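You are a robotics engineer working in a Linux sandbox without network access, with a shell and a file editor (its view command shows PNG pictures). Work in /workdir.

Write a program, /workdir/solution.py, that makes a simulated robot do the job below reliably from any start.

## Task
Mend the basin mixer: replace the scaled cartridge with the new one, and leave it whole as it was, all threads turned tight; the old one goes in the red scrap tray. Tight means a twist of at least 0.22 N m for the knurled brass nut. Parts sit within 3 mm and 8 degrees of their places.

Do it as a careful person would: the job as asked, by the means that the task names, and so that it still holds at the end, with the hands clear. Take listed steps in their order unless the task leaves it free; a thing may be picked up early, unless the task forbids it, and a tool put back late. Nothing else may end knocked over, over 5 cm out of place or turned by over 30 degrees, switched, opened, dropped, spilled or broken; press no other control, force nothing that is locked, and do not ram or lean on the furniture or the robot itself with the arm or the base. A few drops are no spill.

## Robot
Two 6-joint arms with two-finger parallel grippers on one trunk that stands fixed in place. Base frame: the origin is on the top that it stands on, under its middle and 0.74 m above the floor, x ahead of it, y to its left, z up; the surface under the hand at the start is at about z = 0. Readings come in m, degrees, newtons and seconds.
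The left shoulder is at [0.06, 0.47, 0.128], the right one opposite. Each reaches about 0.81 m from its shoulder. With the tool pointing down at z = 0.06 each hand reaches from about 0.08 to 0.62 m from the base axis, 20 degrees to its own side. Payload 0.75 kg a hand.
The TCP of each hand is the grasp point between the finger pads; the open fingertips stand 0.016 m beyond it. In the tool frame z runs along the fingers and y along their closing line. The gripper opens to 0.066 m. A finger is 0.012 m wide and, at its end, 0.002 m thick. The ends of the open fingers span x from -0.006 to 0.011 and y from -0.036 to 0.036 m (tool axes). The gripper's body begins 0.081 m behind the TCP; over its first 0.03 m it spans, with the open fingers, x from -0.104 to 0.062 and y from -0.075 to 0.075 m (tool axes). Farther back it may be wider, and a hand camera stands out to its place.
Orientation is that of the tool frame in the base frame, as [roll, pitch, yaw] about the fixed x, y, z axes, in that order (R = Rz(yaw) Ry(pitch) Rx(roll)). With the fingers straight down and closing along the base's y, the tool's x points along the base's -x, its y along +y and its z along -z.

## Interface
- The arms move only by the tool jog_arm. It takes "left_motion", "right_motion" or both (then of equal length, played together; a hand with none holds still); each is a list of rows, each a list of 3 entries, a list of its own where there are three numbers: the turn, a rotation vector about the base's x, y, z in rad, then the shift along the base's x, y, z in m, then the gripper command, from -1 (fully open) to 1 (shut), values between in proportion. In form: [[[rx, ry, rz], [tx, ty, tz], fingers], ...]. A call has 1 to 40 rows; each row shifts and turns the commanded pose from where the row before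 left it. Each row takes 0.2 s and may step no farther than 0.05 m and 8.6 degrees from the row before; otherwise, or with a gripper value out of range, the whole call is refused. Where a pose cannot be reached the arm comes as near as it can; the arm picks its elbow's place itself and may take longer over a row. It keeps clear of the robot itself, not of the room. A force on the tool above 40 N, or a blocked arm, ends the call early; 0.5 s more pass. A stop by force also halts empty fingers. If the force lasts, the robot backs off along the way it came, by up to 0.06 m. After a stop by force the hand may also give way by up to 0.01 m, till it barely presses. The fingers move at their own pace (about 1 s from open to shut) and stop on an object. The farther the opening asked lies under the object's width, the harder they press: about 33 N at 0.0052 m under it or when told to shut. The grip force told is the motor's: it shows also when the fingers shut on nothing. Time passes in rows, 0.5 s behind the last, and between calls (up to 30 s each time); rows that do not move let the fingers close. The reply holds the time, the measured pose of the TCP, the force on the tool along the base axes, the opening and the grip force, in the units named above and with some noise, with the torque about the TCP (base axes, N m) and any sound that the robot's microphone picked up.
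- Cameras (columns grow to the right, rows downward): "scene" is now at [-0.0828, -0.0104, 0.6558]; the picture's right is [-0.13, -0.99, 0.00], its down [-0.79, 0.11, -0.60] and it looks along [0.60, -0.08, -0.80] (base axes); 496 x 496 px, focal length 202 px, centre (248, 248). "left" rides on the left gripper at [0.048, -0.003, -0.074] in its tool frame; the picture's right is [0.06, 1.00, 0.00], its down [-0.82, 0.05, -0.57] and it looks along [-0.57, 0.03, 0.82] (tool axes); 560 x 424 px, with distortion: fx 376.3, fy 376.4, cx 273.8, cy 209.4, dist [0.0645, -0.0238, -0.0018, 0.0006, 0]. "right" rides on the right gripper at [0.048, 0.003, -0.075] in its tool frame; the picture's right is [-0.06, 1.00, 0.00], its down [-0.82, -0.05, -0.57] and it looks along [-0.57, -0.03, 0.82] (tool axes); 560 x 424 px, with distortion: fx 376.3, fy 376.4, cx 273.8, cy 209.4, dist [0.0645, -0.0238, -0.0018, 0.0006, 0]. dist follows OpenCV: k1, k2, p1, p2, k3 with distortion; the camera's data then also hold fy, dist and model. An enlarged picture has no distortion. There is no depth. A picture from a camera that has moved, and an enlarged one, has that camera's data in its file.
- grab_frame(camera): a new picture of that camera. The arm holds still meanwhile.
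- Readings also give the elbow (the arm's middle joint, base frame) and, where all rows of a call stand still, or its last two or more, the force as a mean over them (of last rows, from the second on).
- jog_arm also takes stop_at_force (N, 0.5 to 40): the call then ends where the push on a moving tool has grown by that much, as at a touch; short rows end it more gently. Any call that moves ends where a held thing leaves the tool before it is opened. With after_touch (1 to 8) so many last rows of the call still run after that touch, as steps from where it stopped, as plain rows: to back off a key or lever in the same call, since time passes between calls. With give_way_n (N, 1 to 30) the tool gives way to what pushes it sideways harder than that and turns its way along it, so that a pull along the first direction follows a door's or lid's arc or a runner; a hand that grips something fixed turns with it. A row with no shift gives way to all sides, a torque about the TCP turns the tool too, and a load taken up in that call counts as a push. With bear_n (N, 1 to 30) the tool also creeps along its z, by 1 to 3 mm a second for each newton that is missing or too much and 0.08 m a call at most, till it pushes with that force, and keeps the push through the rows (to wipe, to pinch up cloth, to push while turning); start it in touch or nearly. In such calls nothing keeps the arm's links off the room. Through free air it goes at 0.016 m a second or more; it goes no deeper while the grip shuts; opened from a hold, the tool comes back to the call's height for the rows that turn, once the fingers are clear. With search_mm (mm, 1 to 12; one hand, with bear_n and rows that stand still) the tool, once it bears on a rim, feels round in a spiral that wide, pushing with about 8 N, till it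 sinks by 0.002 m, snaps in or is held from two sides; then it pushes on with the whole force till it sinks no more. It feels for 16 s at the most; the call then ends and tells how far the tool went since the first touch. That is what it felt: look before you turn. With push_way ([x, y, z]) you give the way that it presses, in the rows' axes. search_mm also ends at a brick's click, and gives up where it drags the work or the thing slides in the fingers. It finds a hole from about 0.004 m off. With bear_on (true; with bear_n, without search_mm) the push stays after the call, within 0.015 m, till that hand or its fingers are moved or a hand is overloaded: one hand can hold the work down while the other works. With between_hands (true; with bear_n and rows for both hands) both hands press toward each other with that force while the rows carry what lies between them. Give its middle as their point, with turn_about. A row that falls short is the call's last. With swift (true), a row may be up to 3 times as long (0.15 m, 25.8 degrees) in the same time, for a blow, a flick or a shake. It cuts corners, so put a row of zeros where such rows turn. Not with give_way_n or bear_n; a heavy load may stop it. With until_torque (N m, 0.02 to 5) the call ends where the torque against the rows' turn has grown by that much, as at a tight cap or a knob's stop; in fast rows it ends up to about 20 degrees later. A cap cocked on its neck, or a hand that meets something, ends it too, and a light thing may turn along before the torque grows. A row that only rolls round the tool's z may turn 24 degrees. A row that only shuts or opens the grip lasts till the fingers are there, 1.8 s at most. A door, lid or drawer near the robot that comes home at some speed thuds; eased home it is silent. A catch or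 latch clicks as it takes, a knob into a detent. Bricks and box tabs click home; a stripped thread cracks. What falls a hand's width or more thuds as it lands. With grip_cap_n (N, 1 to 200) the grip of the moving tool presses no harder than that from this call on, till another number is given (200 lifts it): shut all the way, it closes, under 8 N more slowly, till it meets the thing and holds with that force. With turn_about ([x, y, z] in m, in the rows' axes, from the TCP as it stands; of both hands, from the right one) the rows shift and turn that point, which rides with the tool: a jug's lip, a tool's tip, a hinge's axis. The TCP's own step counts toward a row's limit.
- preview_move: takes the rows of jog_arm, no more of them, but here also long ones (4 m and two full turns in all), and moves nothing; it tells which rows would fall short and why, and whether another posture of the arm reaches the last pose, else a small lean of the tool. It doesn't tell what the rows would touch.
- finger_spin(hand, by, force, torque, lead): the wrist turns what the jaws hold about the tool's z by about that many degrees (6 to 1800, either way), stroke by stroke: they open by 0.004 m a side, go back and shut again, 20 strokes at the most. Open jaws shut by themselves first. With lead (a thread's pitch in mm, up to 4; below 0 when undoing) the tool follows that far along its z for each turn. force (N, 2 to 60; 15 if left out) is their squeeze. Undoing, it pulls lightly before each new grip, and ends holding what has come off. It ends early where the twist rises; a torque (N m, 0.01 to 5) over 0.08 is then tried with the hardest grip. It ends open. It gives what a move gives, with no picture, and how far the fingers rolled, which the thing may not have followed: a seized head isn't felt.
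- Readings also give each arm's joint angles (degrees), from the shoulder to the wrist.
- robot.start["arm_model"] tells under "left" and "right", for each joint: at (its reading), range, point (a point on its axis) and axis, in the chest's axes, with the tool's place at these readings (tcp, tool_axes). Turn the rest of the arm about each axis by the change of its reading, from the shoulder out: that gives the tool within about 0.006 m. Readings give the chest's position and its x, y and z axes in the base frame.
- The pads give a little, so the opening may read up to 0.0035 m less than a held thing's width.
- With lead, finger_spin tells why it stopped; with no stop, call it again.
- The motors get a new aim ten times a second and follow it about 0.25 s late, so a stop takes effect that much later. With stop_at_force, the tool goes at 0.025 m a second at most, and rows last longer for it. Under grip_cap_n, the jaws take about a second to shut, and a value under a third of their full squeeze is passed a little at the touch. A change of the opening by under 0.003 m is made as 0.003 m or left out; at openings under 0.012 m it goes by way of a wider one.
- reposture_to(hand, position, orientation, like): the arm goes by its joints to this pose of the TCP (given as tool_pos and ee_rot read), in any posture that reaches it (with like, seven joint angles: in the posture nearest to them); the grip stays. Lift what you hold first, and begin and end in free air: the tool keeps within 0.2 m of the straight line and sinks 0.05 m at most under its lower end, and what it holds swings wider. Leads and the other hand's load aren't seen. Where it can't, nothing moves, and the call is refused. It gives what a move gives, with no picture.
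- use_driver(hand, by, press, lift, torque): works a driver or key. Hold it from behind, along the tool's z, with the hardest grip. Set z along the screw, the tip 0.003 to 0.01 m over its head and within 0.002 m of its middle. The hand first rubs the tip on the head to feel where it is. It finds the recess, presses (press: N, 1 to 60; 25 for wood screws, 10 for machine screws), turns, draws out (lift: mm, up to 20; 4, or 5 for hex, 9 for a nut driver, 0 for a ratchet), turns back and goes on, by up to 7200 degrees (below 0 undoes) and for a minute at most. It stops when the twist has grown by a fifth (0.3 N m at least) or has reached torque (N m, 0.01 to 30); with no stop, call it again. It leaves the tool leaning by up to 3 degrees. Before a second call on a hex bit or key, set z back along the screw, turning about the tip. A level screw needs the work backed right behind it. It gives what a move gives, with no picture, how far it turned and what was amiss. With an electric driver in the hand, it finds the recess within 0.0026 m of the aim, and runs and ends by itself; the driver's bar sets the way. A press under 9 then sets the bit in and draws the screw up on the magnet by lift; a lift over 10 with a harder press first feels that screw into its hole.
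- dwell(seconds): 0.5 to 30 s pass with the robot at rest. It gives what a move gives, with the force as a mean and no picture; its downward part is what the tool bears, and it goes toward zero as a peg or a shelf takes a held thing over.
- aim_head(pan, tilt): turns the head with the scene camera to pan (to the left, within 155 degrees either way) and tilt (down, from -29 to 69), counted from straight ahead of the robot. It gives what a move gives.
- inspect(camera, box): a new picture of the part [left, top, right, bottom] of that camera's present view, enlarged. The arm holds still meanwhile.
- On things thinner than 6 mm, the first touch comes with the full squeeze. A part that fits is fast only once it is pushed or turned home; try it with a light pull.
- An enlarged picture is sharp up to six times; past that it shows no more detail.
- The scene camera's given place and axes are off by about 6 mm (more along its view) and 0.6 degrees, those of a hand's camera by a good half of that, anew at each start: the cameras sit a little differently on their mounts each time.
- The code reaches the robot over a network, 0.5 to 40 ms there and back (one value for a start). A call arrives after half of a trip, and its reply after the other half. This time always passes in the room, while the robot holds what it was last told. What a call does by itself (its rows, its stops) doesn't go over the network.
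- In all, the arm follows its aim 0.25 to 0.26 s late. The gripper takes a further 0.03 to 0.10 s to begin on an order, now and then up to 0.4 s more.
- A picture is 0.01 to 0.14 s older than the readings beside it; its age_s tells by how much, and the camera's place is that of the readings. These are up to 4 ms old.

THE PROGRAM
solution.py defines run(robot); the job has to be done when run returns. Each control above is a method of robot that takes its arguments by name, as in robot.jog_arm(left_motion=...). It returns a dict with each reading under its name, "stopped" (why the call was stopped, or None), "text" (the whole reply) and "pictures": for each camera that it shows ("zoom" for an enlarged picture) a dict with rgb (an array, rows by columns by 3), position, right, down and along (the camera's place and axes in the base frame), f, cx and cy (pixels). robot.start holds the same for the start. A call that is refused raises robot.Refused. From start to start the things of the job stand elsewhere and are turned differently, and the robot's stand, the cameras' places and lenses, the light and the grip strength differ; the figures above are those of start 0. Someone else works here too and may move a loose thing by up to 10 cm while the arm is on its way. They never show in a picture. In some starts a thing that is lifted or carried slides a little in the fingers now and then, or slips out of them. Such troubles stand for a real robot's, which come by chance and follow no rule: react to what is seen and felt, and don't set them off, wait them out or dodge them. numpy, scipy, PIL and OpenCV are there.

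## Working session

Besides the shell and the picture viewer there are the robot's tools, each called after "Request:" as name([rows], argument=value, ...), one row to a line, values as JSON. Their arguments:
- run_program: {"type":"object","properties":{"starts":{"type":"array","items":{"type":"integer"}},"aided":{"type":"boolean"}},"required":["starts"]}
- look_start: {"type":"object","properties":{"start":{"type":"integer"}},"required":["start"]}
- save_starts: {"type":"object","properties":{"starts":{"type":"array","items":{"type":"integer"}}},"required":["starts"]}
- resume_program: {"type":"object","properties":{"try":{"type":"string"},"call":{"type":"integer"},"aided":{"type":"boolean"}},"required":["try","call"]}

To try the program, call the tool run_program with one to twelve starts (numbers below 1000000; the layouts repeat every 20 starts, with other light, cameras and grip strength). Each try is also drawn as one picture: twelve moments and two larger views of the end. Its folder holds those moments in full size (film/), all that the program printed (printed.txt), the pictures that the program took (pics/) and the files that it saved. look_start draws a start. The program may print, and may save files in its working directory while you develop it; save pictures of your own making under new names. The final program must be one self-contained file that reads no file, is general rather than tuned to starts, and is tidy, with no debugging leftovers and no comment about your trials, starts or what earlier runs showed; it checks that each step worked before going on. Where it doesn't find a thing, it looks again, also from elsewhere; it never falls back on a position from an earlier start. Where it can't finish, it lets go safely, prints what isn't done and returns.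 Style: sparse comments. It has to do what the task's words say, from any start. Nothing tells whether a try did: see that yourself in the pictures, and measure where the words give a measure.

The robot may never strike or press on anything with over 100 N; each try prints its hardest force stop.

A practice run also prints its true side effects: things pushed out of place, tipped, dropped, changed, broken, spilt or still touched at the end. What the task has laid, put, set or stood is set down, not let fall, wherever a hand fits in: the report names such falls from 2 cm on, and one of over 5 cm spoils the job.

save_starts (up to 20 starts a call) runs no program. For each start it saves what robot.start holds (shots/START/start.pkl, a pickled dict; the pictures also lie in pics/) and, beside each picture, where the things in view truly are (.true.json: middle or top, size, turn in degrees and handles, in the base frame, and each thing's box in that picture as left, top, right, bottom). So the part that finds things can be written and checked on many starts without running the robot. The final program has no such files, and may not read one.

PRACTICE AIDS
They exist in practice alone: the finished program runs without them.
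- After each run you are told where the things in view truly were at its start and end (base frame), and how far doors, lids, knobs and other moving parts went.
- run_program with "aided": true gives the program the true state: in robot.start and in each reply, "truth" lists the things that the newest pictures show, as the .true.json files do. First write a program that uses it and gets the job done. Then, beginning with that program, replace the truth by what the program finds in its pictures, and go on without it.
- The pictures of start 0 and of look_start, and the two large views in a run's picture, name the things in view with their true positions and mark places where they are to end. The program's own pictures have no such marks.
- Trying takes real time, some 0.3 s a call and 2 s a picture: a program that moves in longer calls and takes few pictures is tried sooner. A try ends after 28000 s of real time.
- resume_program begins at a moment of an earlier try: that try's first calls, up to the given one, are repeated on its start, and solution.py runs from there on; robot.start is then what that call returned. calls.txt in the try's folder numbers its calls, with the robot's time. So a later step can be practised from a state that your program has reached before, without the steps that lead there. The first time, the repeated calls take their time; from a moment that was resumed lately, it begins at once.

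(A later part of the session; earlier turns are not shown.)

```bash
cd /workdir && cat src/a_geometry.py src/b_view.py
```

```text
"""Mend the basin mixer: strip it, swap the cartridge, build it up again.

The head camera finds the things. Each arm then calibrates itself against the
fixed mixer with its own camera, which afterwards measures every part, on the
table and in the fingers. Lengths are in metres and angles in radians.
"""
from collections import namedtuple
from contextlib import suppress
from functools import partial
from itertools import product

import cv2
import numpy as np
from numpy.linalg import inv, norm
from scipy import ndimage
from scipy.optimize import least_squares
from scipy.spatial import ConvexHull
from scipy.spatial.distance import cdist
from scipy.spatial.transform import Rotation

MM = 0.001
DEG = np.pi / 180
X, Y, Z = np.eye(3)


class Failed(Exception):
    """The job cannot go on."""


class Retry(Exception):
    """A step did not work and has to be begun again."""


# ---------------------------------------------------------------- geometry

def rot(vector):
    return cv2.Rodrigues(np.asarray(vector, float))[0]


def rotvec(matrix):
    return Rotation.from_matrix(matrix[:3, :3]).as_rotvec()


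def frame(place=(0, 0, 0), turn=np.eye(3)):
    pose = np.eye(4)
    pose[:3, :3], pose[:3, 3] = turn, place
    return pose


def frames(places, turns):
    poses = np.tile(np.eye(4), (len(turns), 1, 1))
    poses[:, :3, :3], poses[:, :3, 3] = Rotation.from_rotvec(turns).as_matrix(), places
    return poses


def apply(pose, points):
    """The points in the pose's outer frame; a stack of poses gives a stack of point lists."""
    place = pose[:3, 3] if pose.ndim == 2 else pose[:, None, :3, 3]
    return np.asarray(points) @ pose[..., :3, :3].swapaxes(-1, -2) + place


def shifted(pose, by):
    return frame(by) @ pose


def turned(pose, vector, about):
    turn = rot(vector)
    return frame(about - turn @ about, turn) @ pose


def unit(vectors):
    return vectors / (norm(vectors, axis=-1, keepdims=True) + 1e-12)


def flat(vector):
    return np.asarray(vector) * (1, 1, 0)


def wrap(angle):
    return (angle + np.pi) % (2 * np.pi) - np.pi


def heading(vector):
    return np.arctan2(vector[..., 1], vector[..., 0])


def lean_of(pose):
    return np.arccos(np.clip(pose[..., 2, 2], -1, 1))


def swing(a, b):
    """The shortest turn that takes direction a to b."""
    axis = np.cross(a, b)
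    return unit(axis) * np.arctan2(norm(axis), a @ b)


def hand_turn(yaw, tilt=0.0):
    """Fingers down, camera looking toward yaw; tilt swings the tips that way."""
    return rot(Z * yaw) @ rot(Y * (np.pi - tilt))


def ring(centre, radius, count=None):
    angles = np.linspace(0, 2 * np.pi, count or int(radius * 3000) + 8, endpoint=False)
    out = np.c_[np.cos(angles), np.sin(angles), 0 * angles]
    return centre + out * radius, np.cross(Z, out)


def line(a, b):
    a, b = np.asarray(a), np.asarray(b)
    shares = np.linspace(0.05, 0.95, int(norm(b - a) * 500) + 1)[:, None]
    return a + shares * (b - a), np.tile(unit(b - a), (len(shares), 1))


def segment_gap(points, a, b):
    a, b = np.asarray(a, float), np.asarray(b, float)
    share = np.clip((points - a) @ (b - a) / ((b - a) @ (b - a)), 0, 1)
    return norm(points - a - share[..., None] * (b - a), axis=-1)


def box_gap(points, low, high):
    out = np.maximum(np.asarray(low) - points, points - np.asarray(high))
    return norm(np.maximum(out, 0), axis=-1) + np.minimum(out.max(-1), 0)


def drum_gap(points, radius, height):
    return box_gap(np.stack([norm(points[..., :2], axis=-1), points[..., 2]], -1), (-1, 0), (radius, height))


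def evolve(score, size, stages, count=3000):
    """The best of a population of normal samples, bred once for each stage."""
    random = np.random.default_rng(0)
    samples = np.r_[np.zeros((1, size)), random.normal(size=(count, size))]
    for stage in stages:
        samples = samples.clip(-3.5, 3.5)
        elite = samples[np.argsort(-score(samples, stage))[:24]]
        parents, a, b = elite[random.integers(0, len(elite), (3, 600))]
        samples = np.r_[elite, parents + 0.6 * (a - b) + random.normal(size=a.shape) * 0.3 * elite.std(0)]
    return samples[0]


def solve(residuals, start, scale=1.0):
    return least_squares(residuals, start, loss="soft_l1", f_scale=scale, max_nfev=25, xtol=1e-4, ftol=1e-4).x


# ---------------------------------------------------------------- pictures

BLOCK = np.array([50, 60, 18]) * MM
BLOCK_ROUNDING = 2.5 * MM
DOTS = np.array([[4.5, 0, 27.2], [-4.5, 0, 27.2]]) * MM
DOT_RADIUS = 3 * MM
LEVER_SEAT = 153 * MM
TIP = np.array([3, 0, 16]) * MM


class View:
    """An undistorted picture, in colours relative to the table's grey."""

    def __init__(self, picture, pose, grey=None):
        self.pose, self.f = pose, picture["f"]
        self.centre = np.array([picture["cx"], picture["cy"]]) - 0.5
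        rgb = cv2.GaussianBlur(picture["rgb"].astype(np.float32), (0, 0), 0.8)
        self.size = np.array(rgb.shape[1::-1])
        self.grid = np.stack(np.meshgrid(*map(np.arange, self.size)), -1)
        self.grey = self.table_grey(rgb) if grey is None else grey
        self.rgb = rgb / self.grey
        self.light = self.rgb.mean(2)
        self.clear = np.ones(self.light.shape, bool)

    def table_grey(self, rgb):
        ground, colours = self.on_level(self.grid[::4, ::4], 0).reshape(-1, 3), rgb[::4, ::4].reshape(-1, 3)
        near = box_gap(ground, (0, -0.4, -1), (0.42, 0.4, 1)) < 0
        plain = (colours.min(1) > 0.6 * colours.max(1)) & (colours.mean(1) > 35)
        colours = colours[near & plain] if (near & plain).sum() > 100 else colours
        light = colours.mean(1)
        return np.median(colours[light > 0.6 * np.percentile(light, 75)], 0)

    def project(self, points, pose=None):
        local = apply(inv(self.pose if pose is None else pose), points)
        return self.centre + self.f * local[..., :2] / np.maximum(local[..., 2:], 1e-3)

    def on_level(self, pixels, height):
        ray = (np.asarray(pixels, float) - self.centre) / self.f @ self.pose[:3, :2].T + self.pose[:3, 2]
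        return self.pose[:3, 3] + ray * (height - self.pose[2, 3]) / np.minimum(ray[..., 2:], -1e-3)

    def scale_at(self, point):
        return self.f / apply(inv(self.pose), point)[2]

    def shows(self, pixels, margin=3):
        return ((pixels > margin) & (pixels < self.size - 1 - margin)).all(-1)

    def covers(self, pose, points):
        """The pixels within the convex outline of these points."""
        return hull_mask(self.project(apply(pose, points)), self.size)

    def trace(self, points, tangents):
        """Pixels and normals of a contour."""
        pixels = self.project(points)
        way = unit(self.project(points + tangents * 0.1 * MM) - pixels)
        return pixels, way[:, ::-1] * (1, -1)


def hue(rgb, name):
    r, g, b = np.moveaxis(rgb / (rgb.sum(-1, keepdims=True) + 0.05), -1, 0)
    lit = rgb.sum(-1) > 0.6
    if name == "red":
        return lit & (r - g > 0.1) & (g - b < 0.45 * (r - g))
    if name == "blue":
        return lit & (b - r > 0.11)
    if name == "warm":
        return lit & (r - b > 0.09) & (g - b > 0.4 * (r - g))
    return (abs(r - b) < 0.065) & (abs(r - g) < 0.05) & (rgb.sum(-1) > 1.25)


def blobs(mask, least):
    """Pixel lists of the connected regions, the largest first."""
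    count, labels, stats, _ = cv2.connectedComponentsWithStats(mask.astype(np.uint8))
    order = sorted(range(1, count), key=lambda i: -stats[i, 4])
    return [np.argwhere(labels == i)[:, ::-1] for i in order if stats[i, 4] >= least]


def hull_mask(pixels, size):
    mask = np.zeros(size[::-1], np.uint8)
    cv2.fillConvexPoly(mask, cv2.convexHull(np.clip(np.round(pixels), -9999, 9999).astype(np.int32)), 1)
    return mask > 0


def grown(mask, pixels):
    return ndimage.binary_dilation(mask, iterations=pixels)


def sample(image, pixels):
    pixels = pixels.astype(np.float32)
    return cv2.remap(np.asarray(image, np.float32), pixels[..., 0], pixels[..., 1], cv2.INTER_LINEAR)


def step_edges(view, pixels, normals, reach, sides):
    """Where the inside colour gives way to the outside one along each normal."""
    steps = np.arange(-reach - 5, reach + 6.0)
    lines = pixels[:, None] + normals[:, None] * steps[:, None]
    inner, outer, level = sides(sample(view.rgb, lines))
    inner &= view.shows(lines, 0)
    offsets = np.full(len(pixels), np.nan)
    for i, row in enumerate(level):
        places = [k for k in range(5, len(steps) - 5) if inner[i, k - 5:k - 2].all() and outer[i, k + 3:k + 6].all()]
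        if places:
            nearest = min(places, key=lambda k: abs(steps[k]))
            k = max((k for k in places if abs(k - nearest) < 6), key=lambda k: row[k - 1] - row[k + 1])
            high, low = row[k - 4:k - 2].mean(), row[k + 3:k + 5].mean()
            offsets[i] = steps[k] - 2.5 + np.clip((row[k - 2:k + 3] - low) / (high - low + 1e-6), -0.1, 1.1).sum()
    return pixels + normals * offsets[:, None], np.isfinite(offsets)


def wood_sides(rgb):
    return hue(rgb, "warm"), hue(rgb, "grey"), rgb[..., 0] - rgb[..., 2]


def finger_sides(rgb):
    light = rgb.mean(-1)
    return light < 0.52, light > 0.62, -light


def find_dots(view, near, yaws=(0,)):
    """Pixels of the lever's red and blue dot, or None."""
    middle = view.project(near)
    around = view.project(ring(near, 5.5 * MM, 12)[0]) - middle
    levels = view.rgb @ (1, -1, 0), view.rgb @ (-1, 0, 1)
    spots = [level - np.max([sample(level, view.grid + step) for step in around], 0) for level in levels]
    within = norm(view.grid - middle, axis=-1) < 0.06 * view.scale_at(near)
    best, pair = 0.12, None
    for yaw in yaws:
        steps = view.project(near + flat(DOTS) @ rot(-Z * yaw)) - middle
        match = np.minimum(*(sample(spot, view.grid + step) for spot, step in zip(spots, steps))) * within
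        if match.max() > best:
            best, pair = match.max(), view.grid.reshape(-1, 2)[match.argmax()] + steps
    if pair is not None:
        for _, (pixel, level) in product(range(2), zip(pair, levels)):
            low, high = (np.median(sample(level, pixel + around[None] * size)) for size in (1, 0.25))
            weight = np.clip(2 * (level - low) / (high - low) - 0.5, 1e-6, 1) * hull_mask(pixel + around, view.size)
            pixel[:] = ndimage.center_of_mass(weight)[::-1]
    return pair


def tap_gap(points, top=0.18):
    """Distance from the mixer's column and spout, in the mixer's frame."""
    column = np.maximum(norm(points[..., :2], axis=-1) - 0.028, points[..., 2] - top)
    return np.minimum(column, segment_gap(points, (0, 0, 0.082), (0, 0.105, 0.092)) - 0.018)


def block_outline(eye):
    """Points and tangents of the wooden block's outline where the tap does not hide it."""
    points, tangents = [], []
    centre = Z * BLOCK[2]
    for (i, j, k), si, sj in product(((0, 1, 2), (0, 2, 1), (1, 2, 0)), (-1, 1), (-1, 1)):
        if (si * (eye - centre)[i] > BLOCK[i]) != (sj * (eye - centre)[j] > BLOCK[j]):
            for share in np.linspace(-0.9, 0.9, int(BLOCK[k] * 450)):
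                offset = np.zeros(3)
                offset[[i, j, k]] = si, sj, share
                offset *= BLOCK - BLOCK_ROUNDING
                out = unit(np.cross(np.eye(3)[k], centre + offset - eye))
                side = np.sign(out @ offset)
                points.append(centre + offset + out * side * BLOCK_ROUNDING)
                tangents.append(np.eye(3)[k] * side)
    points, tangents = np.array(points), np.array(tangents)
    sight = points[:, None] + unit(eye - points)[:, None] * np.arange(0, 0.3, 0.004)[:, None]
    handle = segment_gap(sight, (0, 0, 0.172), (0, 0.088, 0.172)) - 0.011
    seen = np.minimum(tap_gap(sight), handle).min(1) > 2 * MM
    return points[seen], tangents[seen]


def align_view(view, outline, sides, reaches, spread, marks=None):
    """Correct the view's pose so that a known outline (and marks) fit the picture."""
    first, x = view.pose, np.zeros(6)

    def pose(x):
        return first @ frame(x[:3] * spread[0], rot(x[3:] * spread[1]))

    def fixed(x):
        return x if marks is None else np.r_[x, np.repeat(view.project(marks[0], pose(x)) - marks[1], 6) * 3]

    if marks is not None:
        x = solve(fixed, x, 1e3)
        view.pose = pose(x)
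    for reach in reaches:
        points, tangents = outline(view.pose[:3, 3])
        pixels, normals = view.trace(points, tangents)
        edges, found = step_edges(view, pixels, normals, reach, sides)
        if found.sum() < 20:
            return False
        points, edges, normals = points[found], edges[found], normals[found]

        def misses(x):
            return ((view.project(points, pose(x)) - edges) * normals).sum(1)

        x = solve(lambda x: np.r_[misses(x) * 3, fixed(x)], x, max(1, reach / 5))
        view.pose = pose(x)
    good = normals[abs(misses(x)) < 0.8]
    return len(good) > 0.7 * len(normals) and np.linalg.eigvalsh(good.T @ good)[0] > 4


def sight_mixer(view):
    """Correct a view given in the mixer's frame by the block and the lever's dots."""
    marks = DOTS + Z * LEVER_SEAT
    dots = find_dots(view, marks.mean(0))
    return dots is not None and align_view(view, block_outline, wood_sides, (40, 25, 12, 5, 3),
                                           (20 * MM, 5 * DEG), (marks, dots))


def mask_fingers(view, tool, width):
    corners = np.array([[6, -0.7, 1], [6, 2.5, 1], [-6, -0.7, 1], [-6, 2.5, 1],
                        [19, -0.7, -50], [19, 18, -50], [-16, -0.7, -50], [-16, 18, -50]]) * MM
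    for side in (-1, 1):
        view.clear &= ~view.covers(tool, (corners + TIP + Y * width / 2) * (1, side, 1))


def sight_fingers(view, width):
    """Correct a view given in the tool's frame by the outline of the open fingertips."""
    corners = np.array([[8.5, 5.7, -14], [5, 1.4, 0], [5, 0, 0], [-5, 0, 0], [-7.5, 0, -14]]) * MM
    points, tangents = [], []
    for side, (k, count) in product((-1, 1), ((0, 10), (2, 8), (3, 10))):
        a, b = (corners[k:k + 2] + TIP + Y * width / 2) * (1, side, 1)
        points += list(a + (b - a) * np.linspace(0.12, 0.88, count)[:, None])
        tangents += [unit(a - b) * side] * count
    outline = np.array(points), np.array(tangents)
    return align_view(view, lambda eye: outline, finger_sides, (50, 40, 20, 8, 3), (5 * MM, 0.3 * DEG))
```

```bash
cd /workdir && cat src/c_parts.py
```

```text
# ---------------------------------------------------------------- parts

PAD = np.array([2.5, 0, 12]) * MM
SPINS = np.arange(0, 360, 15) * DEG
PITCHES = np.arange(-180, 180, 5) * DEG
CELL = 0.2 * MM


class Part:
    """A turned part; its frame lies in the middle of its underside, z along its axis.

    It is gripped at pinch from above and at waist otherwise. In the mixer it sits at the height
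    seat, and it begins to engage catch above that.
    """

    round = True

    def __init__(self, name, colour, profile, pinch, waist, seat, catch):
        self.name, self.colour = name, colour
        self.profile = np.array(profile) * MM
        self.pinch, self.seat, self.catch = pinch * MM, seat * MM, catch * MM
        self.radius, self.height = self.profile.max(0)
        self.centre = Z * waist * MM
        self.hull = np.concatenate([ring(Z * z, r, 12)[0] for r, z in self.profile[1:-1]])
        self.hull = self.hull[ConvexHull(self.hull).vertices]
        corners = np.round(self.profile / CELL + (0, 150)).astype(np.int32)
        section = cv2.fillPoly(np.zeros((650, 300), np.uint8), [corners], 1)
        self.distances = ndimage.distance_transform_edt(1 - section, CELL) - 3 * MM * section
        self.grasps = np.array([[frame(Z * self.pinch if abs(pitch) < 12 * DEG else self.centre, hand_turn(spin, pitch))
                                 for pitch in PITCHES] for spin in SPINS]) @ frame(-PAD)
        self.spun = wrap(SPINS - SPINS[:, None])
        self.spin_costs = 2 * abs(self.spun)
        self.pose = None

    @property
    def middle(self):
        return apply(self.pose, self.centre)

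    def gap(self, points):
        cells = np.stack([points[..., 2] / CELL + 150, norm(points[..., :2], axis=-1) / CELL], -1).round()
        inside = np.clip(cells, 0, (649, 299)).astype(int)
        return self.distances[inside[..., 0], inside[..., 1]] + norm(cells - inside, axis=-1) * CELL

    def span(self, grasp):
        """Where the grasp's closing line enters and leaves the part."""
        steps = np.arange(-0.04, 0.04, CELL)
        solid = steps[self.gap(apply(grasp, PAD + Y * steps[:, None])) < 0]
        return solid[[0, -1]] if len(solid) else steps[[0, -1]]

    def attitudes(self):
        """The turns in which it can rest."""
        ends = [np.eye(3), rot(Y * np.pi)][:1 + (self.height < 2 * self.radius)]
        return ends + [rot(Z * yaw) @ rot(Y * 90 * DEG) for yaw in SPINS[::3]]

    def resting(self, turn, ground):
        return frame(ground - flat(turn @ self.centre) - Z * (self.hull @ turn[2]).min(), turn)

    def righted(self, pose, ground):
        """The poses from which it comes to stand upright, having lain in this pose."""
        return [frame(ground)]

    def edges(self, eye):
        """Pairs of points and tangents along sharp rims, painted bands and the outline."""
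        pieces = []
        ways = unit(np.roll(self.profile, -1, 0) - self.profile)
        for (r, z), before, after in zip(self.profile, np.roll(ways, 1, 0), ways):
            if r > 0:
                points, tangents = ring(Z * z, r)
                facing = [((flat(points) / r * dz - Z * dr) * (eye - points)).sum(1) for dr, dz in (before, after)]
                shown = (facing[0] * facing[1] < 0) | (not np.cos(35 * DEG) < before @ after < 0.9999)
                pieces.append((points[shown], tangents[shown]))
        for (r0, z0), (r1, z1) in zip(self.profile, self.profile[1:]):
            cosine = (r0 + (r1 - r0) * (eye[2] - z0) / (z1 - z0 + 1e-9)) / (norm(eye[:2]) + 1e-9)
            if z1 - z0 > 3 * MM and abs(cosine) < 1:
                for side in (-1, 1):
                    out = rot(Z * (heading(eye) + side * np.arccos(cosine))) @ X
                    pieces.append(line(out * r0 + Z * z0, out * r1 + Z * z1))
        return pieces

    def contour(self, eye):
        points, tangents = map(np.concatenate, zip(*self.edges(eye)))
        sight = points[:, None] + unit(eye - points)[:, None] * np.arange(1.5, 60, 1.5)[:, None] * MM
        aside = unit(np.cross(tangents, eye - points))[:, None] * 0.4 * MM
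        seen = (self.gap(sight + aside) > 0).all(1) | (self.gap(sight - aside) > 0).all(1)
        return points[seen], tangents[seen]


class Lever(Part):
    """The hub with its handle along y."""

    LOW, HIGH = np.array([[-8.5, 17, 14], [8.5, 88, 23]]) * MM
    ROUNDING = 2.5 * MM
    round = False

    def __init__(self, *arguments):
        super().__init__(*arguments)
        handle = np.array(list(product(*zip(self.LOW, self.HIGH))))
        self.hull = np.r_[self.hull, handle, handle * (1, 0.6, 1)]
        self.centre = np.array([0, 20, 15]) * MM
        skews = abs(np.cos(SPINS))
        by_handle = [[frame(np.array([0, 34, 18.5]) * MM, rot(X * side * 90 * DEG) @ rot(Y * pitch)) @ frame(-PAD)
                      for pitch in PITCHES] for side in (-1, 1)]
        self.grasps = np.r_[self.grasps[skews < 0.55], by_handle]
        self.spun = np.zeros((len(self.grasps),) * 2)
        self.spin_costs = np.where(np.eye(len(self.grasps)), np.r_[30 * skews[skews < 0.55], 0, 0], np.inf)

    def gap(self, points):
        handle = box_gap(points, self.LOW + self.ROUNDING, self.HIGH - self.ROUNDING) - self.ROUNDING
        return np.minimum(super().gap(points), handle)

    def attitudes(self):
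        leans = np.array([-6 * X, 180 * Y, 90 * Y, -90 * Y, 90 * X]) * DEG
        return [rot(Z * yaw) @ rot(lean) for lean in leans for yaw in SPINS[::3]]

    def righted(self, pose, ground):
        lean = rot(-Y * 35 * DEG * np.sign(pose[2, 0]) * (abs(pose[2, 0]) > 0.8))
        return [self.resting(rot(Z * yaw) @ lean, ground) for yaw in SPINS[::4]]

    def edges(self, eye):
        pieces = super().edges(eye) + [ring(dot, DOT_RADIUS, 24) for dot in DOTS]
        (left, start, under), (right, end, over) = self.LOW + self.ROUNDING, self.HIGH - self.ROUNDING
        for z, up in ((under, -Z), (over, Z)):
            corners = np.array([(left, start, z), (left, end, z), (right, end, z), (right, start, z)])
            for a, b in zip(corners, corners[1:]):
                aside = unit(np.cross(b - a, eye - a))
                outward = [way for way in (aside, -aside) if way @ up >= 0 and way @ np.cross(Z, b - a) >= 0]
                pieces += [line(a + way * self.ROUNDING, b + way * self.ROUNDING) for way in outward + [up]]
        return pieces


def make_parts():
    cartridge = [(0, 0), (15.9, 0), (17.5, 2), (17.5, 4), (17.5, 9), (17.5, 36.2), (12.5, 36.2), (12.5, 48.5),
                 (11.3, 50), (4.4, 50), (4.4, 68), (3.3, 70), (0, 70)]
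    lever = [(0, 19), (4.9, 19), (4.9, 1.4), (6.4, 0), (18.9, 0), (18.9, 23), (14.9, 27), (0, 27)]
    cover = [(25, 0), (26.6, 0), (26.6, 18.5), (25.3, 24.9), (18.7, 27.7), (13.4, 27.7), (13.4, 22.7), (23.7, 22.7)]
    nut = [(21, 0), (23.8, 0), (23.8, 15.9), (22.9, 17), (13.1, 17), (13.1, 12), (21, 12)]
    return (Lever("lever", None, lever, 8.5, 12, 153, 19),
            Part("cover", None, cover, 8.5, 9.5, 124, 19),
            Part("nut", "warm", nut, 7.5, 8.5, 126, 14),
            Part("old cartridge", "warm", cartridge, 43, 22, 102, 32),
            Part("new cartridge", "blue", cartridge, 43, 22, 102, 32))


# Quality is the share of the contour that has an edge under it, evidence the length of edge explained.
Fit = namedtuple("Fit", "pose quality evidence", defaults=(None, 0.0, -1.0))


def best_fit(fits):
    return max(fits, key=lambda fit: fit.evidence, default=Fit())


def edge_field(view):
    """Each pixel's edge direction, as a doubled angle, with a flattened strength."""
    image = np.sqrt(cv2.GaussianBlur(view.rgb, (0, 0), 0.8) + 0.05)
    dx, dy = (cv2.Sobel(image, cv2.CV_32F, *way, scale=1 / 8 / 0.008) for way in ((1, 0), (0, 1)))
    power = (dx * dx + dy * dy).sum(2)
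    field = np.dstack([(dx * dx - dy * dy).sum(2), 2 * (dx * dy).sum(2)])
    return field / (power[..., None] + 1) ** 0.85


def edge_match(view, field, poses, points, tangents):
    """How well an edge runs through each contour point, for each pose."""
    local = inv(view.pose) @ poses
    places, ways = apply(local, points), tangents @ local[:, :3, :3].swapaxes(1, 2)
    plane = places[..., :2] / np.maximum(places[..., 2:], 1e-3)
    u, v = np.moveaxis(unit(ways[..., :2] - plane * ways[..., 2:]), -1, 0)
    found = sample(field, view.centre + view.f * plane)
    return found[..., 0] * (v * v - u * u) - found[..., 1] * 2 * u * v


def track(view, part, pose, shifts, turns, gap, pivot=None):
    """Fit the part's contour to the picture, given the shifts and turns that the pose may be off by.

    Whatever has a negative gap may hide it.
    """
    freedoms = np.array([(*shift, 0, 0, 0) for shift in shifts] + [(0, 0, 0, *turn) for turn in turns])
    pivot = apply(pose, part.centre) if pivot is None else pivot
    scale, sharp = view.scale_at(pivot), edge_field(view) * view.clear[..., None]

    def poses_of(samples):
        moves = samples @ freedoms
        return frames(pivot + moves[:, :3], moves[:, 3:]) @ shifted(pose, -pivot)

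    def outline(at):
        points, tangents = part.contour(apply(inv(at), view.pose[:3, 3]))
        places = apply(at, points)[:, None]
        pixels = view.project(places)
        sight = places + unit(view.pose[:3, 3] - places) * np.linspace(0, 0.5, 24)[:, None] ** 2
        seen = (sample(view.clear, pixels)[:, 0] > 0.5) & (gap(sight, part).min(1) > -2 * MM)
        lengths = 2.3 * MM / np.exp(-(cdist(pixels[:, 0], pixels[:, 0]) / (1.3 * MM * scale)) ** 2).sum(1)
        return points, tangents, lengths * seen, max(lengths @ seen, 0.4 * lengths.sum())

    def score(samples, blur):
        field, poses = cv2.GaussianBlur(sharp, (0, 0), np.clip(blur * scale, 0.3, 12)), poses_of(samples)
        points, tangents, lengths, whole = outline(poses[0])
        return edge_match(view, field, poses, points, tangents) @ lengths / whole - 0.002 * (samples ** 2).sum(1)

    best = poses_of(evolve(score, len(freedoms), np.geomspace(1.2 * MM, 0.1 * MM, 14))[None])
    points, tangents, lengths, whole = outline(best[0])
    match = edge_match(view, sharp, best, points, tangents)[0]
    return Fit(best[0], (match > 0.3) @ lengths / whole, match @ lengths - 0.7 * whole)
```

```bash
cd /workdir && cat src/d_arm.py src/e_scene.py
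```

```text
# ---------------------------------------------------------------- robot

FULL_WIDTH = 66 * MM
JOINT_LOW = np.array([-170, -85, 13, -110, 12, -168]) * DEG
JOINT_HIGH = np.array([170, 80, 160, 110, 124, 168]) * DEG
DROOP = np.array([0, 0.5, 0.3, 0, 0, 0]) * DEG


class Rig:
    """The robot's controls, its newest readings and the head camera."""

    def __init__(self, robot):
        self.robot, self.state = robot, robot.start
        self.lenses = dict(robot.start["pictures"])
        self.greys = {}
        self.head = None
        self.snapped = False

    def call(self, control, **arguments):
        reply = getattr(self.robot, control)(**arguments)
        if "clock" in reply and "left_tool_pos" in reply:
            self.state = reply
        self.snapped |= "snap" in str(reply.get("heard"))
        return reply

    def aim_head(self, pan, tilt):
        self.call("aim_head", pan=pan, tilt=tilt)
        self.lenses["scene"] = self.call("grab_frame", camera="scene")["pictures"]["scene"]
        self.head = camera_pose(self.lenses["scene"])
        view = View(self.lenses["scene"], self.head)
        self.greys["scene"] = view.grey
        return view

    def zoom(self, camera, pose, point=None, span=None):
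        """A picture about span wide around the point, or the camera's whole view."""
        lens = self.lenses[camera]
        size = np.array(lens["rgb"].shape[1::-1])
        middle = half = size / 2
        if point is not None:
            local = apply(inv(pose), point)
            half = size * np.clip(lens["f"] * span / local[2] / size[1], 1 / 6, 1) / 2
            middle = np.clip((lens["cx"], lens["cy"]) + lens["f"] * local[:2] / local[2], half, size - half)
        box = [int(round(v)) for v in (*(middle - half), *(middle + half))]
        view = View(self.call("inspect", camera=camera, box=box)["pictures"]["zoom"], pose, self.greys.get(camera))
        self.greys[camera] = view.grey
        return view

    def look(self, point=None, span=None):
        return self.zoom("scene", self.head, point, span)


def camera_pose(picture):
    u, _, vt = np.linalg.svd(np.c_[picture["right"], picture["down"], picture["along"]])
    return frame(picture["position"], u @ vt)


class Arm:
    """One arm; its poses are true ones, the readings corrected by a fitted error model."""

    def __init__(self, rig, side):
        self.rig, self.side = rig, side
        model = rig.robot.start["arm_model"][side]
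        points = np.array(model["point"] + [model["tcp"]])
        self.shoulder = points[1] + Z * rig.state["chest position"][2]
        self.links = norm(np.diff(points[[1, 3, 5, 7]], axis=0), axis=1)
        self.errors = np.zeros(13)
        self.mount = inv(self.reading) @ camera_pose(rig.lenses[side])
        self.opening = FULL_WIDTH
        self.order, self.order_known = self.hanging(), True

    def hanging(self):
        """The pose that the motors were told, if the arm hangs free."""
        return self.chain(self.joints(self.reading) - DROOP)[0]

    def read(self, name):
        return np.array(self.rig.state[f"{self.side}_{name}"])

    @property
    def reading(self):
        return frame(self.read("tool_pos"), Rotation.from_euler("xyz", self.read("ee_rot") * DEG).as_matrix())

    @property
    def pose(self):
        return self.corrected(self.reading, self.errors)

    @property
    def width(self):
        return float(self.read("gripper_width"))

    @property
    def force(self):
        return self.read("wrist_force")

    @property
    def twist(self):
        return float(self.read("wrist_torque")[2])

    def joints(self, pose):
        """The joint angles for a pose, or for a stack of poses."""
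        upper, fore, hand = self.links
        wrist = pose[..., :3, 3] - pose[..., :3, 2] * hand - self.shoulder
        bend = np.arccos(np.clip(((wrist ** 2).sum(-1) - upper ** 2 - fore ** 2) / (2 * upper * fore), -1, 1))
        lift = np.arccos(unit(wrist)[..., 2]) - np.arctan2(fore * np.sin(bend), upper + fore * np.cos(bend))
        forearm = Rotation.from_euler("ZY", np.stack([heading(wrist), lift + bend], -1))
        rest = forearm.inv().as_matrix() @ pose[..., :3, :3]
        return np.stack([heading(wrist), lift, bend, heading(rest[..., 2]), lean_of(rest),
                         np.arctan2(rest[..., 2, 1], -rest[..., 2, 0])], -1)

    def chain(self, joints):
        """The tool's pose, and each joint's place and axis."""
        turn, place, places, axes = np.eye(3), self.shoulder, [], []
        lengths = (0, self.links[0], 0, self.links[1], 0, self.links[2])
        for axis, angle, length in zip((Z, Y, Y, Z, Y, Z), joints, lengths):
            places.append(place)
            axes.append(turn @ axis)
            turn = turn @ rot(axis * angle)
            place = place + turn[:, 2] * length
        return frame(place, turn), np.array(places), np.array(axes)

    def joint_errors(self, joints, errors):
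        """Each joint's offset, and its sag under the weight beyond it."""
        tool, places, axes = self.chain(joints)
        loads = ((2, 7.0, places[2]), (4, 9.0, places[4]), (6, 4.0, tool[:3, 3]))
        torques = [sum(weight * np.cross(Z, at - places[j]) @ axes[j] for last, weight, at in loads if j < last)
                   for j in range(1, 5)]
        return errors[:6] + np.r_[0, errors[6:10] * torques, 0]

    def corrected(self, reading, errors):
        joints = self.joints(reading)
        return shifted(self.chain(joints + self.joint_errors(joints, errors))[0], errors[10:])

    def motor_joints(self, pose):
        joints = self.joints(shifted(pose, -self.errors[10:]))
        return joints - self.joint_errors(joints - self.errors[:6], self.errors)

    def reaches(self, pose, margin=0.0):
        joints = wrap(self.joints(shifted(pose, -self.errors[10:])) - self.errors[:6] * (1, 1, 0, 1, 1, 1))
        return ((joints > JOINT_LOW + margin) & (joints < JOINT_HIGH - margin)).all(-1)

    def leaned(self, pose):
        """The pose, leaned away from the shoulder as far as it takes to reach its place."""
        axis = unit(np.cross(pose[:3, 3] - self.shoulder, Z))
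        for lean in np.arange(0, 70) * DEG:
            option = turned(pose, axis * lean, pose[:3, 3])
            joints = self.joints(shifted(option, -self.errors[10:]))
            if joints[2] > JOINT_LOW[2] and joints[4] - self.errors[4] < JOINT_HIGH[4]:
                break
        return option

    def send(self, steps):
        grip = float(max(1 - 2 * self.opening / FULL_WIDTH, -1))
        rows = [[[float(v) for v in turn], [float(v) for v in shift], grip] for turn, shift in steps]
        for first in range(0, len(rows), 40):
            reply = self.rig.call("jog_arm", **{f"{self.side}_motion": rows[first:first + 40]})
            if reply["stopped"]:
                self.order, self.order_known = self.hanging(), False
                return False
        for turn, shift in steps:
            self.order = frame(self.order[:3, 3] + shift, rot(turn) @ self.order[:3, :3])
        return True

    def nudge(self, shift=np.zeros(3), turn=np.zeros(3), rows=1):
        return self.send([(turn / rows, shift / rows)] * rows)

    def open_to(self, opening):
        self.opening = opening
        self.nudge(rows=2)

    def path(self, waypoints, stride=0.03):
        """Poses along straight legs, eased at both ends, the wrist turning within its range."""
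        poses = [waypoints[0]]
        for a, b in zip(waypoints, waypoints[1:]):
            start, end = self.joints(self.leaned(a)), self.joints(self.leaned(b))
            start[5], end[5] = wrap(np.array([start[5], end[5]]) - self.errors[5]) + self.errors[5]
            shift = b[:3, 3] - a[:3, 3]
            angle = abs(end - start)[[0, 3, 5]].sum() + norm(b[:3, 2] - a[:3, 2]) * 1.2
            count = int(np.ceil(np.pi / 2 * max(norm(shift) / stride, angle / (7.5 * DEG), 0.1)))
            for share in (1 - np.cos(np.linspace(0, np.pi, count + 1)[1:])) / 2:
                tool = self.chain(start + share * (end - start))[0]
                aim = unit(a[:3, 2] + share * (b[:3, 2] - a[:3, 2]))
                turn = rot(swing(tool[:3, 2], aim)) @ tool[:3, :3]
                poses.append(self.leaned(frame(a[:3, 3] + share * shift, turn)))
        return poses[1:]

    def follow(self, poses):
        aims = [self.order] + [self.chain(self.motor_joints(pose) - DROOP)[0] for pose in poses]
        steps = []
        for a, b in zip(aims, aims[1:]):
            turn, shift = rotvec(b @ inv(a)), b[:3, 3] - a[:3, 3]
            count = int(max(norm(turn) / (8.3 * DEG), norm(shift) / 0.045)) + 1
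            steps += [(turn / count, shift / count)] * count
        arrived = self.send(steps)
        if arrived and not self.order_known:
            self.order, self.order_known = self.hanging(), True
        return arrived

    def steer(self, local, miss, step=np.zeros(3)):
        """Make a step while the wrist, which sticks least, swings a point of the hand sideways by miss."""
        hand = self.pose[:3, 2] * self.links[2]
        lever = hand + self.pose[:3, :3] @ local
        turn = np.cross(lever, miss) / (lever @ lever)
        return self.nudge(step + np.cross(turn, hand), turn, 1 + int(max(norm(step), norm(miss)) / (4.5 * MM)))

    def roll(self, angle, advance=0.0, stride=16 * DEG):
        return self.nudge(-Z * advance, self.order[:3, 2] * angle, int(abs(angle) / stride) + 1)

    def look(self, point=None, span=None):
        self.nudge()
        view = self.rig.zoom(self.side, self.pose @ self.mount, point, span)
        mask_fingers(view, self.pose, self.width)
        return view

    def fit_errors(self, sightings, tips, nominal):
        """Fit the error model to true camera poses and to the fingertips' place in the camera."""
        spread = np.r_[np.array([1.5, 1.5, 1.5, 3, 3, 5, 0.15, 0.25, 1, 1]) * DEG, np.array([10, 10, 1]) * MM,
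                       np.full(3, 5 * MM), np.full(3, 0.4 * DEG)]

        def residuals(x):
            values = x * spread
            mount = nominal @ frame(values[13:16], rot(values[16:]))
            parts = [x]
            for reading, camera in sightings:
                miss = inv(camera) @ self.corrected(reading, values[:13]) @ mount
                parts += [(apply(miss, Z * 0.15) - Z * 0.15) / (np.array([0.15, 0.15, 0.4]) * MM),
                          cv2.Rodrigues(miss[:3, :3])[0].ravel() / (0.08 * DEG)]
            if tips:
                parts.append((apply(mount, np.median(tips, 0)) - TIP) / (0.15 * MM))
            return np.concatenate(parts)

        x = solve(residuals, solve(residuals, np.zeros(19), 1e3), 2.0)
        values = x * spread
        self.errors, self.mount = values[:13], nominal @ frame(values[13:16], rot(values[16:]))
        return np.median(abs(residuals(x)))



# ---------------------------------------------------------------- scene

SEEN, SURE = 0.6, 0.8
HINT, PROOF = 0.06, 0.13
BODY_TOP = 124 * MM
COLLAR = 21 * MM, 134 * MM
TRAY = np.array([65, 50, 28]) * MM
TRAY_FLOOR = 4 * MM
LEAFLET = np.array([140, 210, 265]) * MM


def rectangle(half_x, half_y, height):
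    corners = np.array([[1, 1, 1], [-1, 1, 1], [-1, -1, 1], [1, -1, 1]]) * (half_x, half_y, height)
    return np.concatenate([np.linspace(a, b, 14)[1:-1] for a, b in zip(corners, np.roll(corners, 1, 0))])


def fit_shape(view, image, inside, outside, start):
    """The pose on the table at which the image is high at the inside points and low at the outside ones."""
    points = np.r_[inside, outside]
    weights = np.r_[np.ones(len(inside)), -np.ones(len(outside))] / len(inside)
    scale = view.scale_at(start)

    def poses_of(samples):
        return frames(flat(start + 0.03 * samples), Z * samples * 2)

    def score(samples, blur):
        smooth = cv2.GaussianBlur(image.astype(np.float32), (0, 0), np.clip(blur * scale, 0.3, 20))
        return sample(smooth, view.project(apply(poses_of(samples), points))) @ weights

    best = evolve(score, 3, np.geomspace(12 * MM, 3 * MM, 10))[None]
    return poses_of(best)[0], score(best, 0)[0]


def leaflet_outline(rim=0.0):
    return (rectangle(0.5 + rim, 1 + rim, 0) + X / 2) @ [LEAFLET * (1, 0, 1), LEAFLET * Y, Z]


def find_leaflet(view):
    """The pose of the middle of the leaning leaflet's foot, x toward its back."""
    for least in (1.25, 1.35, 1.17):
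        paper = ndimage.binary_opening(view.light > least)
        for blob in blobs(paper, (0.2 * view.f) ** 2):
            for height, count in ((0.2, 0.45), (0.08, 0.25)):
                start = view.on_level(blob[-int((count * view.f) ** 2):].mean(0), height)
                pose, match = fit_shape(view, paper, leaflet_outline(-0.025), leaflet_outline(0.025), start)
                if match > 0.65:
                    return pose
    return None


def find_tray(view):
    red = hue(view.rgb, "red") & view.clear
    patches = blobs(red, 300)
    if not patches:
        return None
    inside = np.concatenate([rectangle(*(TRAY[:2] - 3 * MM), height) for height in (TRAY_FLOOR, TRAY[2])])
    image = red - 1.0 * (hue(view.rgb, "grey") & view.clear)
    pose, match = fit_shape(view, image, inside, inside[:0], view.on_level(patches[0].mean(0), TRAY[2] / 2))
    return pose if match > 0.35 else None


def find_mixer(view, near):
    """The mixer's pose, y along its spout; the view's pose is corrected to agree with it."""
    marks = DOTS + Z * LEVER_SEAT
    dots = find_dots(view, flat(near) + marks.mean(0), SPINS)
    if dots is None:
        return None
    red, blue = view.on_level(dots, marks[0, 2])
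    camera = view.pose
    view.pose = inv(frame(flat(red + blue) / 2, rot(Z * heading(red - blue)))) @ camera
    if not sight_mixer(view):
        return None
    seen = camera @ inv(view.pose)
    mixer = frame(flat(apply(seen, Z * 0.1)), rot(Z * heading(seen[:, 0])))
    view.pose = mixer @ view.pose
    return mixer


class Scene:
    """Where the things are, and how much room they leave."""

    def __init__(self, rig):
        self.rig = rig
        self.parts = make_parts()
        self.mixer = self.tray = self.leaflet = self.first_view = None
        self.shoulders = []

    def overview(self):
        view = self.rig.look(self.rig.head[:3, 3] + self.rig.head[:3, 2], 1.7)
        if self.leaflet is not None:
            view.clear &= ~view.covers(self.leaflet, leaflet_outline())
        return view

    def survey(self):
        for pan, tilt in ((0, 60), (20, 55), (-20, 55), (55, 55), (-55, 55)):
            self.rig.aim_head(pan, tilt)
            view = self.overview()
            blocks = [(view.on_level(blob.mean(0), 0.01), len(blob)) for blob in blobs(hue(view.rgb, "warm"), 150)]
            for near, area in sorted(blocks, key=lambda block: norm(block[0] - X * 0.3)):
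                if 0.005 < area / view.scale_at(near) ** 2 < 0.02:
                    close = self.rig.look(near + Z * 0.07, 0.26)
                    self.mixer = find_mixer(close, near)
                    if self.mixer is not None:
                        self.rig.head = view.pose = close.pose
                        self.first_view, self.leaflet, self.tray = view, find_leaflet(view), find_tray(view)
                        return
        raise Failed("the mixer was not found")

    def seat(self, part):
        return shifted(self.mixer, Z * part.seat)

    def on_mixer(self, pose):
        return norm((pose - self.mixer)[:2, 3]) < 0.03 and pose[2, 3] > 0.09

    def in_tray(self, point, margin=0.0):
        return self.tray is not None and (abs(apply(inv(self.tray), point))[:2] < TRAY[:2] - margin).all()

    def gap(self, points, but=None):
        """Distance from the table and everything on it."""
        local = apply(inv(self.mixer), points)
        gaps = [points[..., 2], box_gap(local, -BLOCK, BLOCK * (1, 1, 2)), tap_gap(local, BODY_TOP),
                drum_gap(local, *COLLAR), segment_gap(points, (0, 0, 0), (-0.05, 0, 0.7)) - 0.04]
        gaps += [norm(points - flat(shoulder), axis=-1) - 0.12 for shoulder in self.shoulders]
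        gaps += [part.gap(apply(inv(part.pose), points)) for part in self.parts
                 if part.pose is not None and part is not but]
        if self.tray is not None:
            local = apply(inv(self.tray), points)
            wall = abs(box_gap(local[..., :2], -TRAY[:2], TRAY[:2]) + 2 * MM)
            gaps += [box_gap(np.stack([wall, local[..., 2]], -1), -1, (3 * MM, TRAY[2])),
                     box_gap(local, -TRAY, (*TRAY[:2], TRAY_FLOOR))]
        if self.leaflet is not None:
            local = apply(inv(self.leaflet), points)
            gaps.append(np.maximum(box_gap(local, -LEAFLET * (0.1, 1, 1), LEAFLET * (1.4, 1, 1)),
                                   local @ unit(np.cross(LEAFLET, Y)) - 5 * MM))
        return np.min(gaps, 0)

    def free_spots(self, part):
        """Places on the bare table with room for the part."""
        room = 0.055 if part.round else 0.08
        spots = np.array(list(product(np.arange(0.1, 0.6, 0.03), np.arange(-0.51, 0.52, 0.03), [0])))
        around = spots[:, None] + np.r_[ring(0, room, 12)[0], ring(0, room / 2, 6)[0]]
        view = self.first_view
        table = hue(sample(view.rgb, view.project(around)), "grey").all(1)
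        free = [(self.gap(around + Z * height, part) > 0.015).all(1) for height in (0.02, 0.07)]
        return spots[table & free[0] & free[1]]

    def identify(self, view, part, guesses, spread, tilt):
        """The best fit near any of the guessed poses."""
        fits = []
        for guess in guesses:
            spin = Z * (0 if part.round and abs(guess[2, 2]) > 0.9 else min(spread[0] / 0.05 + tilt, 20 * DEG))
            fits.append(track(view, part, guess, np.diag(spread), (X * tilt, Y * tilt, spin), self.gap))
        return best_fit(fit for fit in fits if fit.quality > SEEN and self.plausible(view, part, fit.pose))

    def plausible(self, view, part, pose):
        """Whether a fit has the part's colour, and rests on something without being sunk in it."""
        patch = view.rgb[view.covers(pose, part.hull) & view.clear]
        if part.colour and hue(patch, part.colour).sum() < max(0.15 * len(patch), hue(patch, "blue").sum(), 1):
            return False
        if self.on_mixer(pose):
            return pose[2, 3] > part.seat - 5 * MM
        others = [other.middle for other in self.parts if other is not part and other.pose is not None]
        return (abs(self.gap(apply(pose, part.hull), part).min()) < 7 * MM
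                and all(norm(apply(pose, part.centre) - middle) > 0.022 for middle in others))

    def search(self, view, part, place, tilt):
        """The best fit of the part, lying anyhow about this place."""
        if self.on_mixer(frame(place)):
            turns = [rot(Z * yaw) @ self.mixer[:3, :3] for yaw in SPINS[:1 if part.round else None:3]]
            guesses = [frame(flat(place) + Z * (part.seat + rise), turn) for rise in (0, 0.013, 0.028) for turn in turns]
            return self.identify(view, part, guesses, (tilt * 0.025, tilt * 0.025, 5 * MM), tilt)
        guesses = [part.resting(turn, place) for turn in part.attitudes()]
        return self.identify(view, part, guesses, (0.012, 0.012, tilt * 0.02), tilt)

    def grounds(self, view, pixel):
        """The places on the table, tray or block where a thing seen at this pixel may rest."""
        low, high = (view.on_level(pixel, level + 0.02) - Z * 0.02 for level in (0, 2 * BLOCK[2]))
        places = [low + Z * TRAY_FLOOR * self.in_tray(low)]
        return places + [high] * int(box_gap(apply(inv(self.mixer), flat(high)), -BLOCK, BLOCK) < 0.01)

    def suspects(self):
        """Places where the head camera sees something that it does not know of."""
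        view, first = self.overview(), self.first_view
        self.tray = find_tray(view)
        known = grown(hue(first.rgb, "red"), 3) & hue(view.rgb, "grey")
        if self.tray is not None:
            known &= ~view.covers(self.tray, rectangle(*TRAY))
        odd = (abs(view.rgb - first.rgb).max(2) > 0.2) & ~known & ~grown(hue(view.rgb, "red"), 1)
        odd |= hue(view.rgb, "blue") & view.clear
        for part in self.parts:
            if part.pose is not None:
                odd &= ~grown(view.covers(part.pose, part.hull), 3)
        places = [place for blob in blobs(ndimage.binary_closing(odd, None, 2), 15)[:12]
                  for place in self.grounds(view, blob.mean(0))]
        return [place for place in places if min(norm(place - shoulder) for shoulder in self.shoulders) < 0.8]

    def hidden_places(self):
        """Places that the mixer or the tray hides from the head camera."""
        view = self.first_view
        hiding = apply(self.mixer, [(0, 0, 0.09), (0, 0, 0.13), (0, 0, 0.17), (0, 0.06, 0.09), (0, 0.11, 0.09)])
        places = [place for pixel in view.project(hiding) for place in self.grounds(view, pixel)]
        return places + [apply(self.tray, (x, 0, TRAY_FLOOR)) for x in (-0.025, 0.025) if self.tray is not None]
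```

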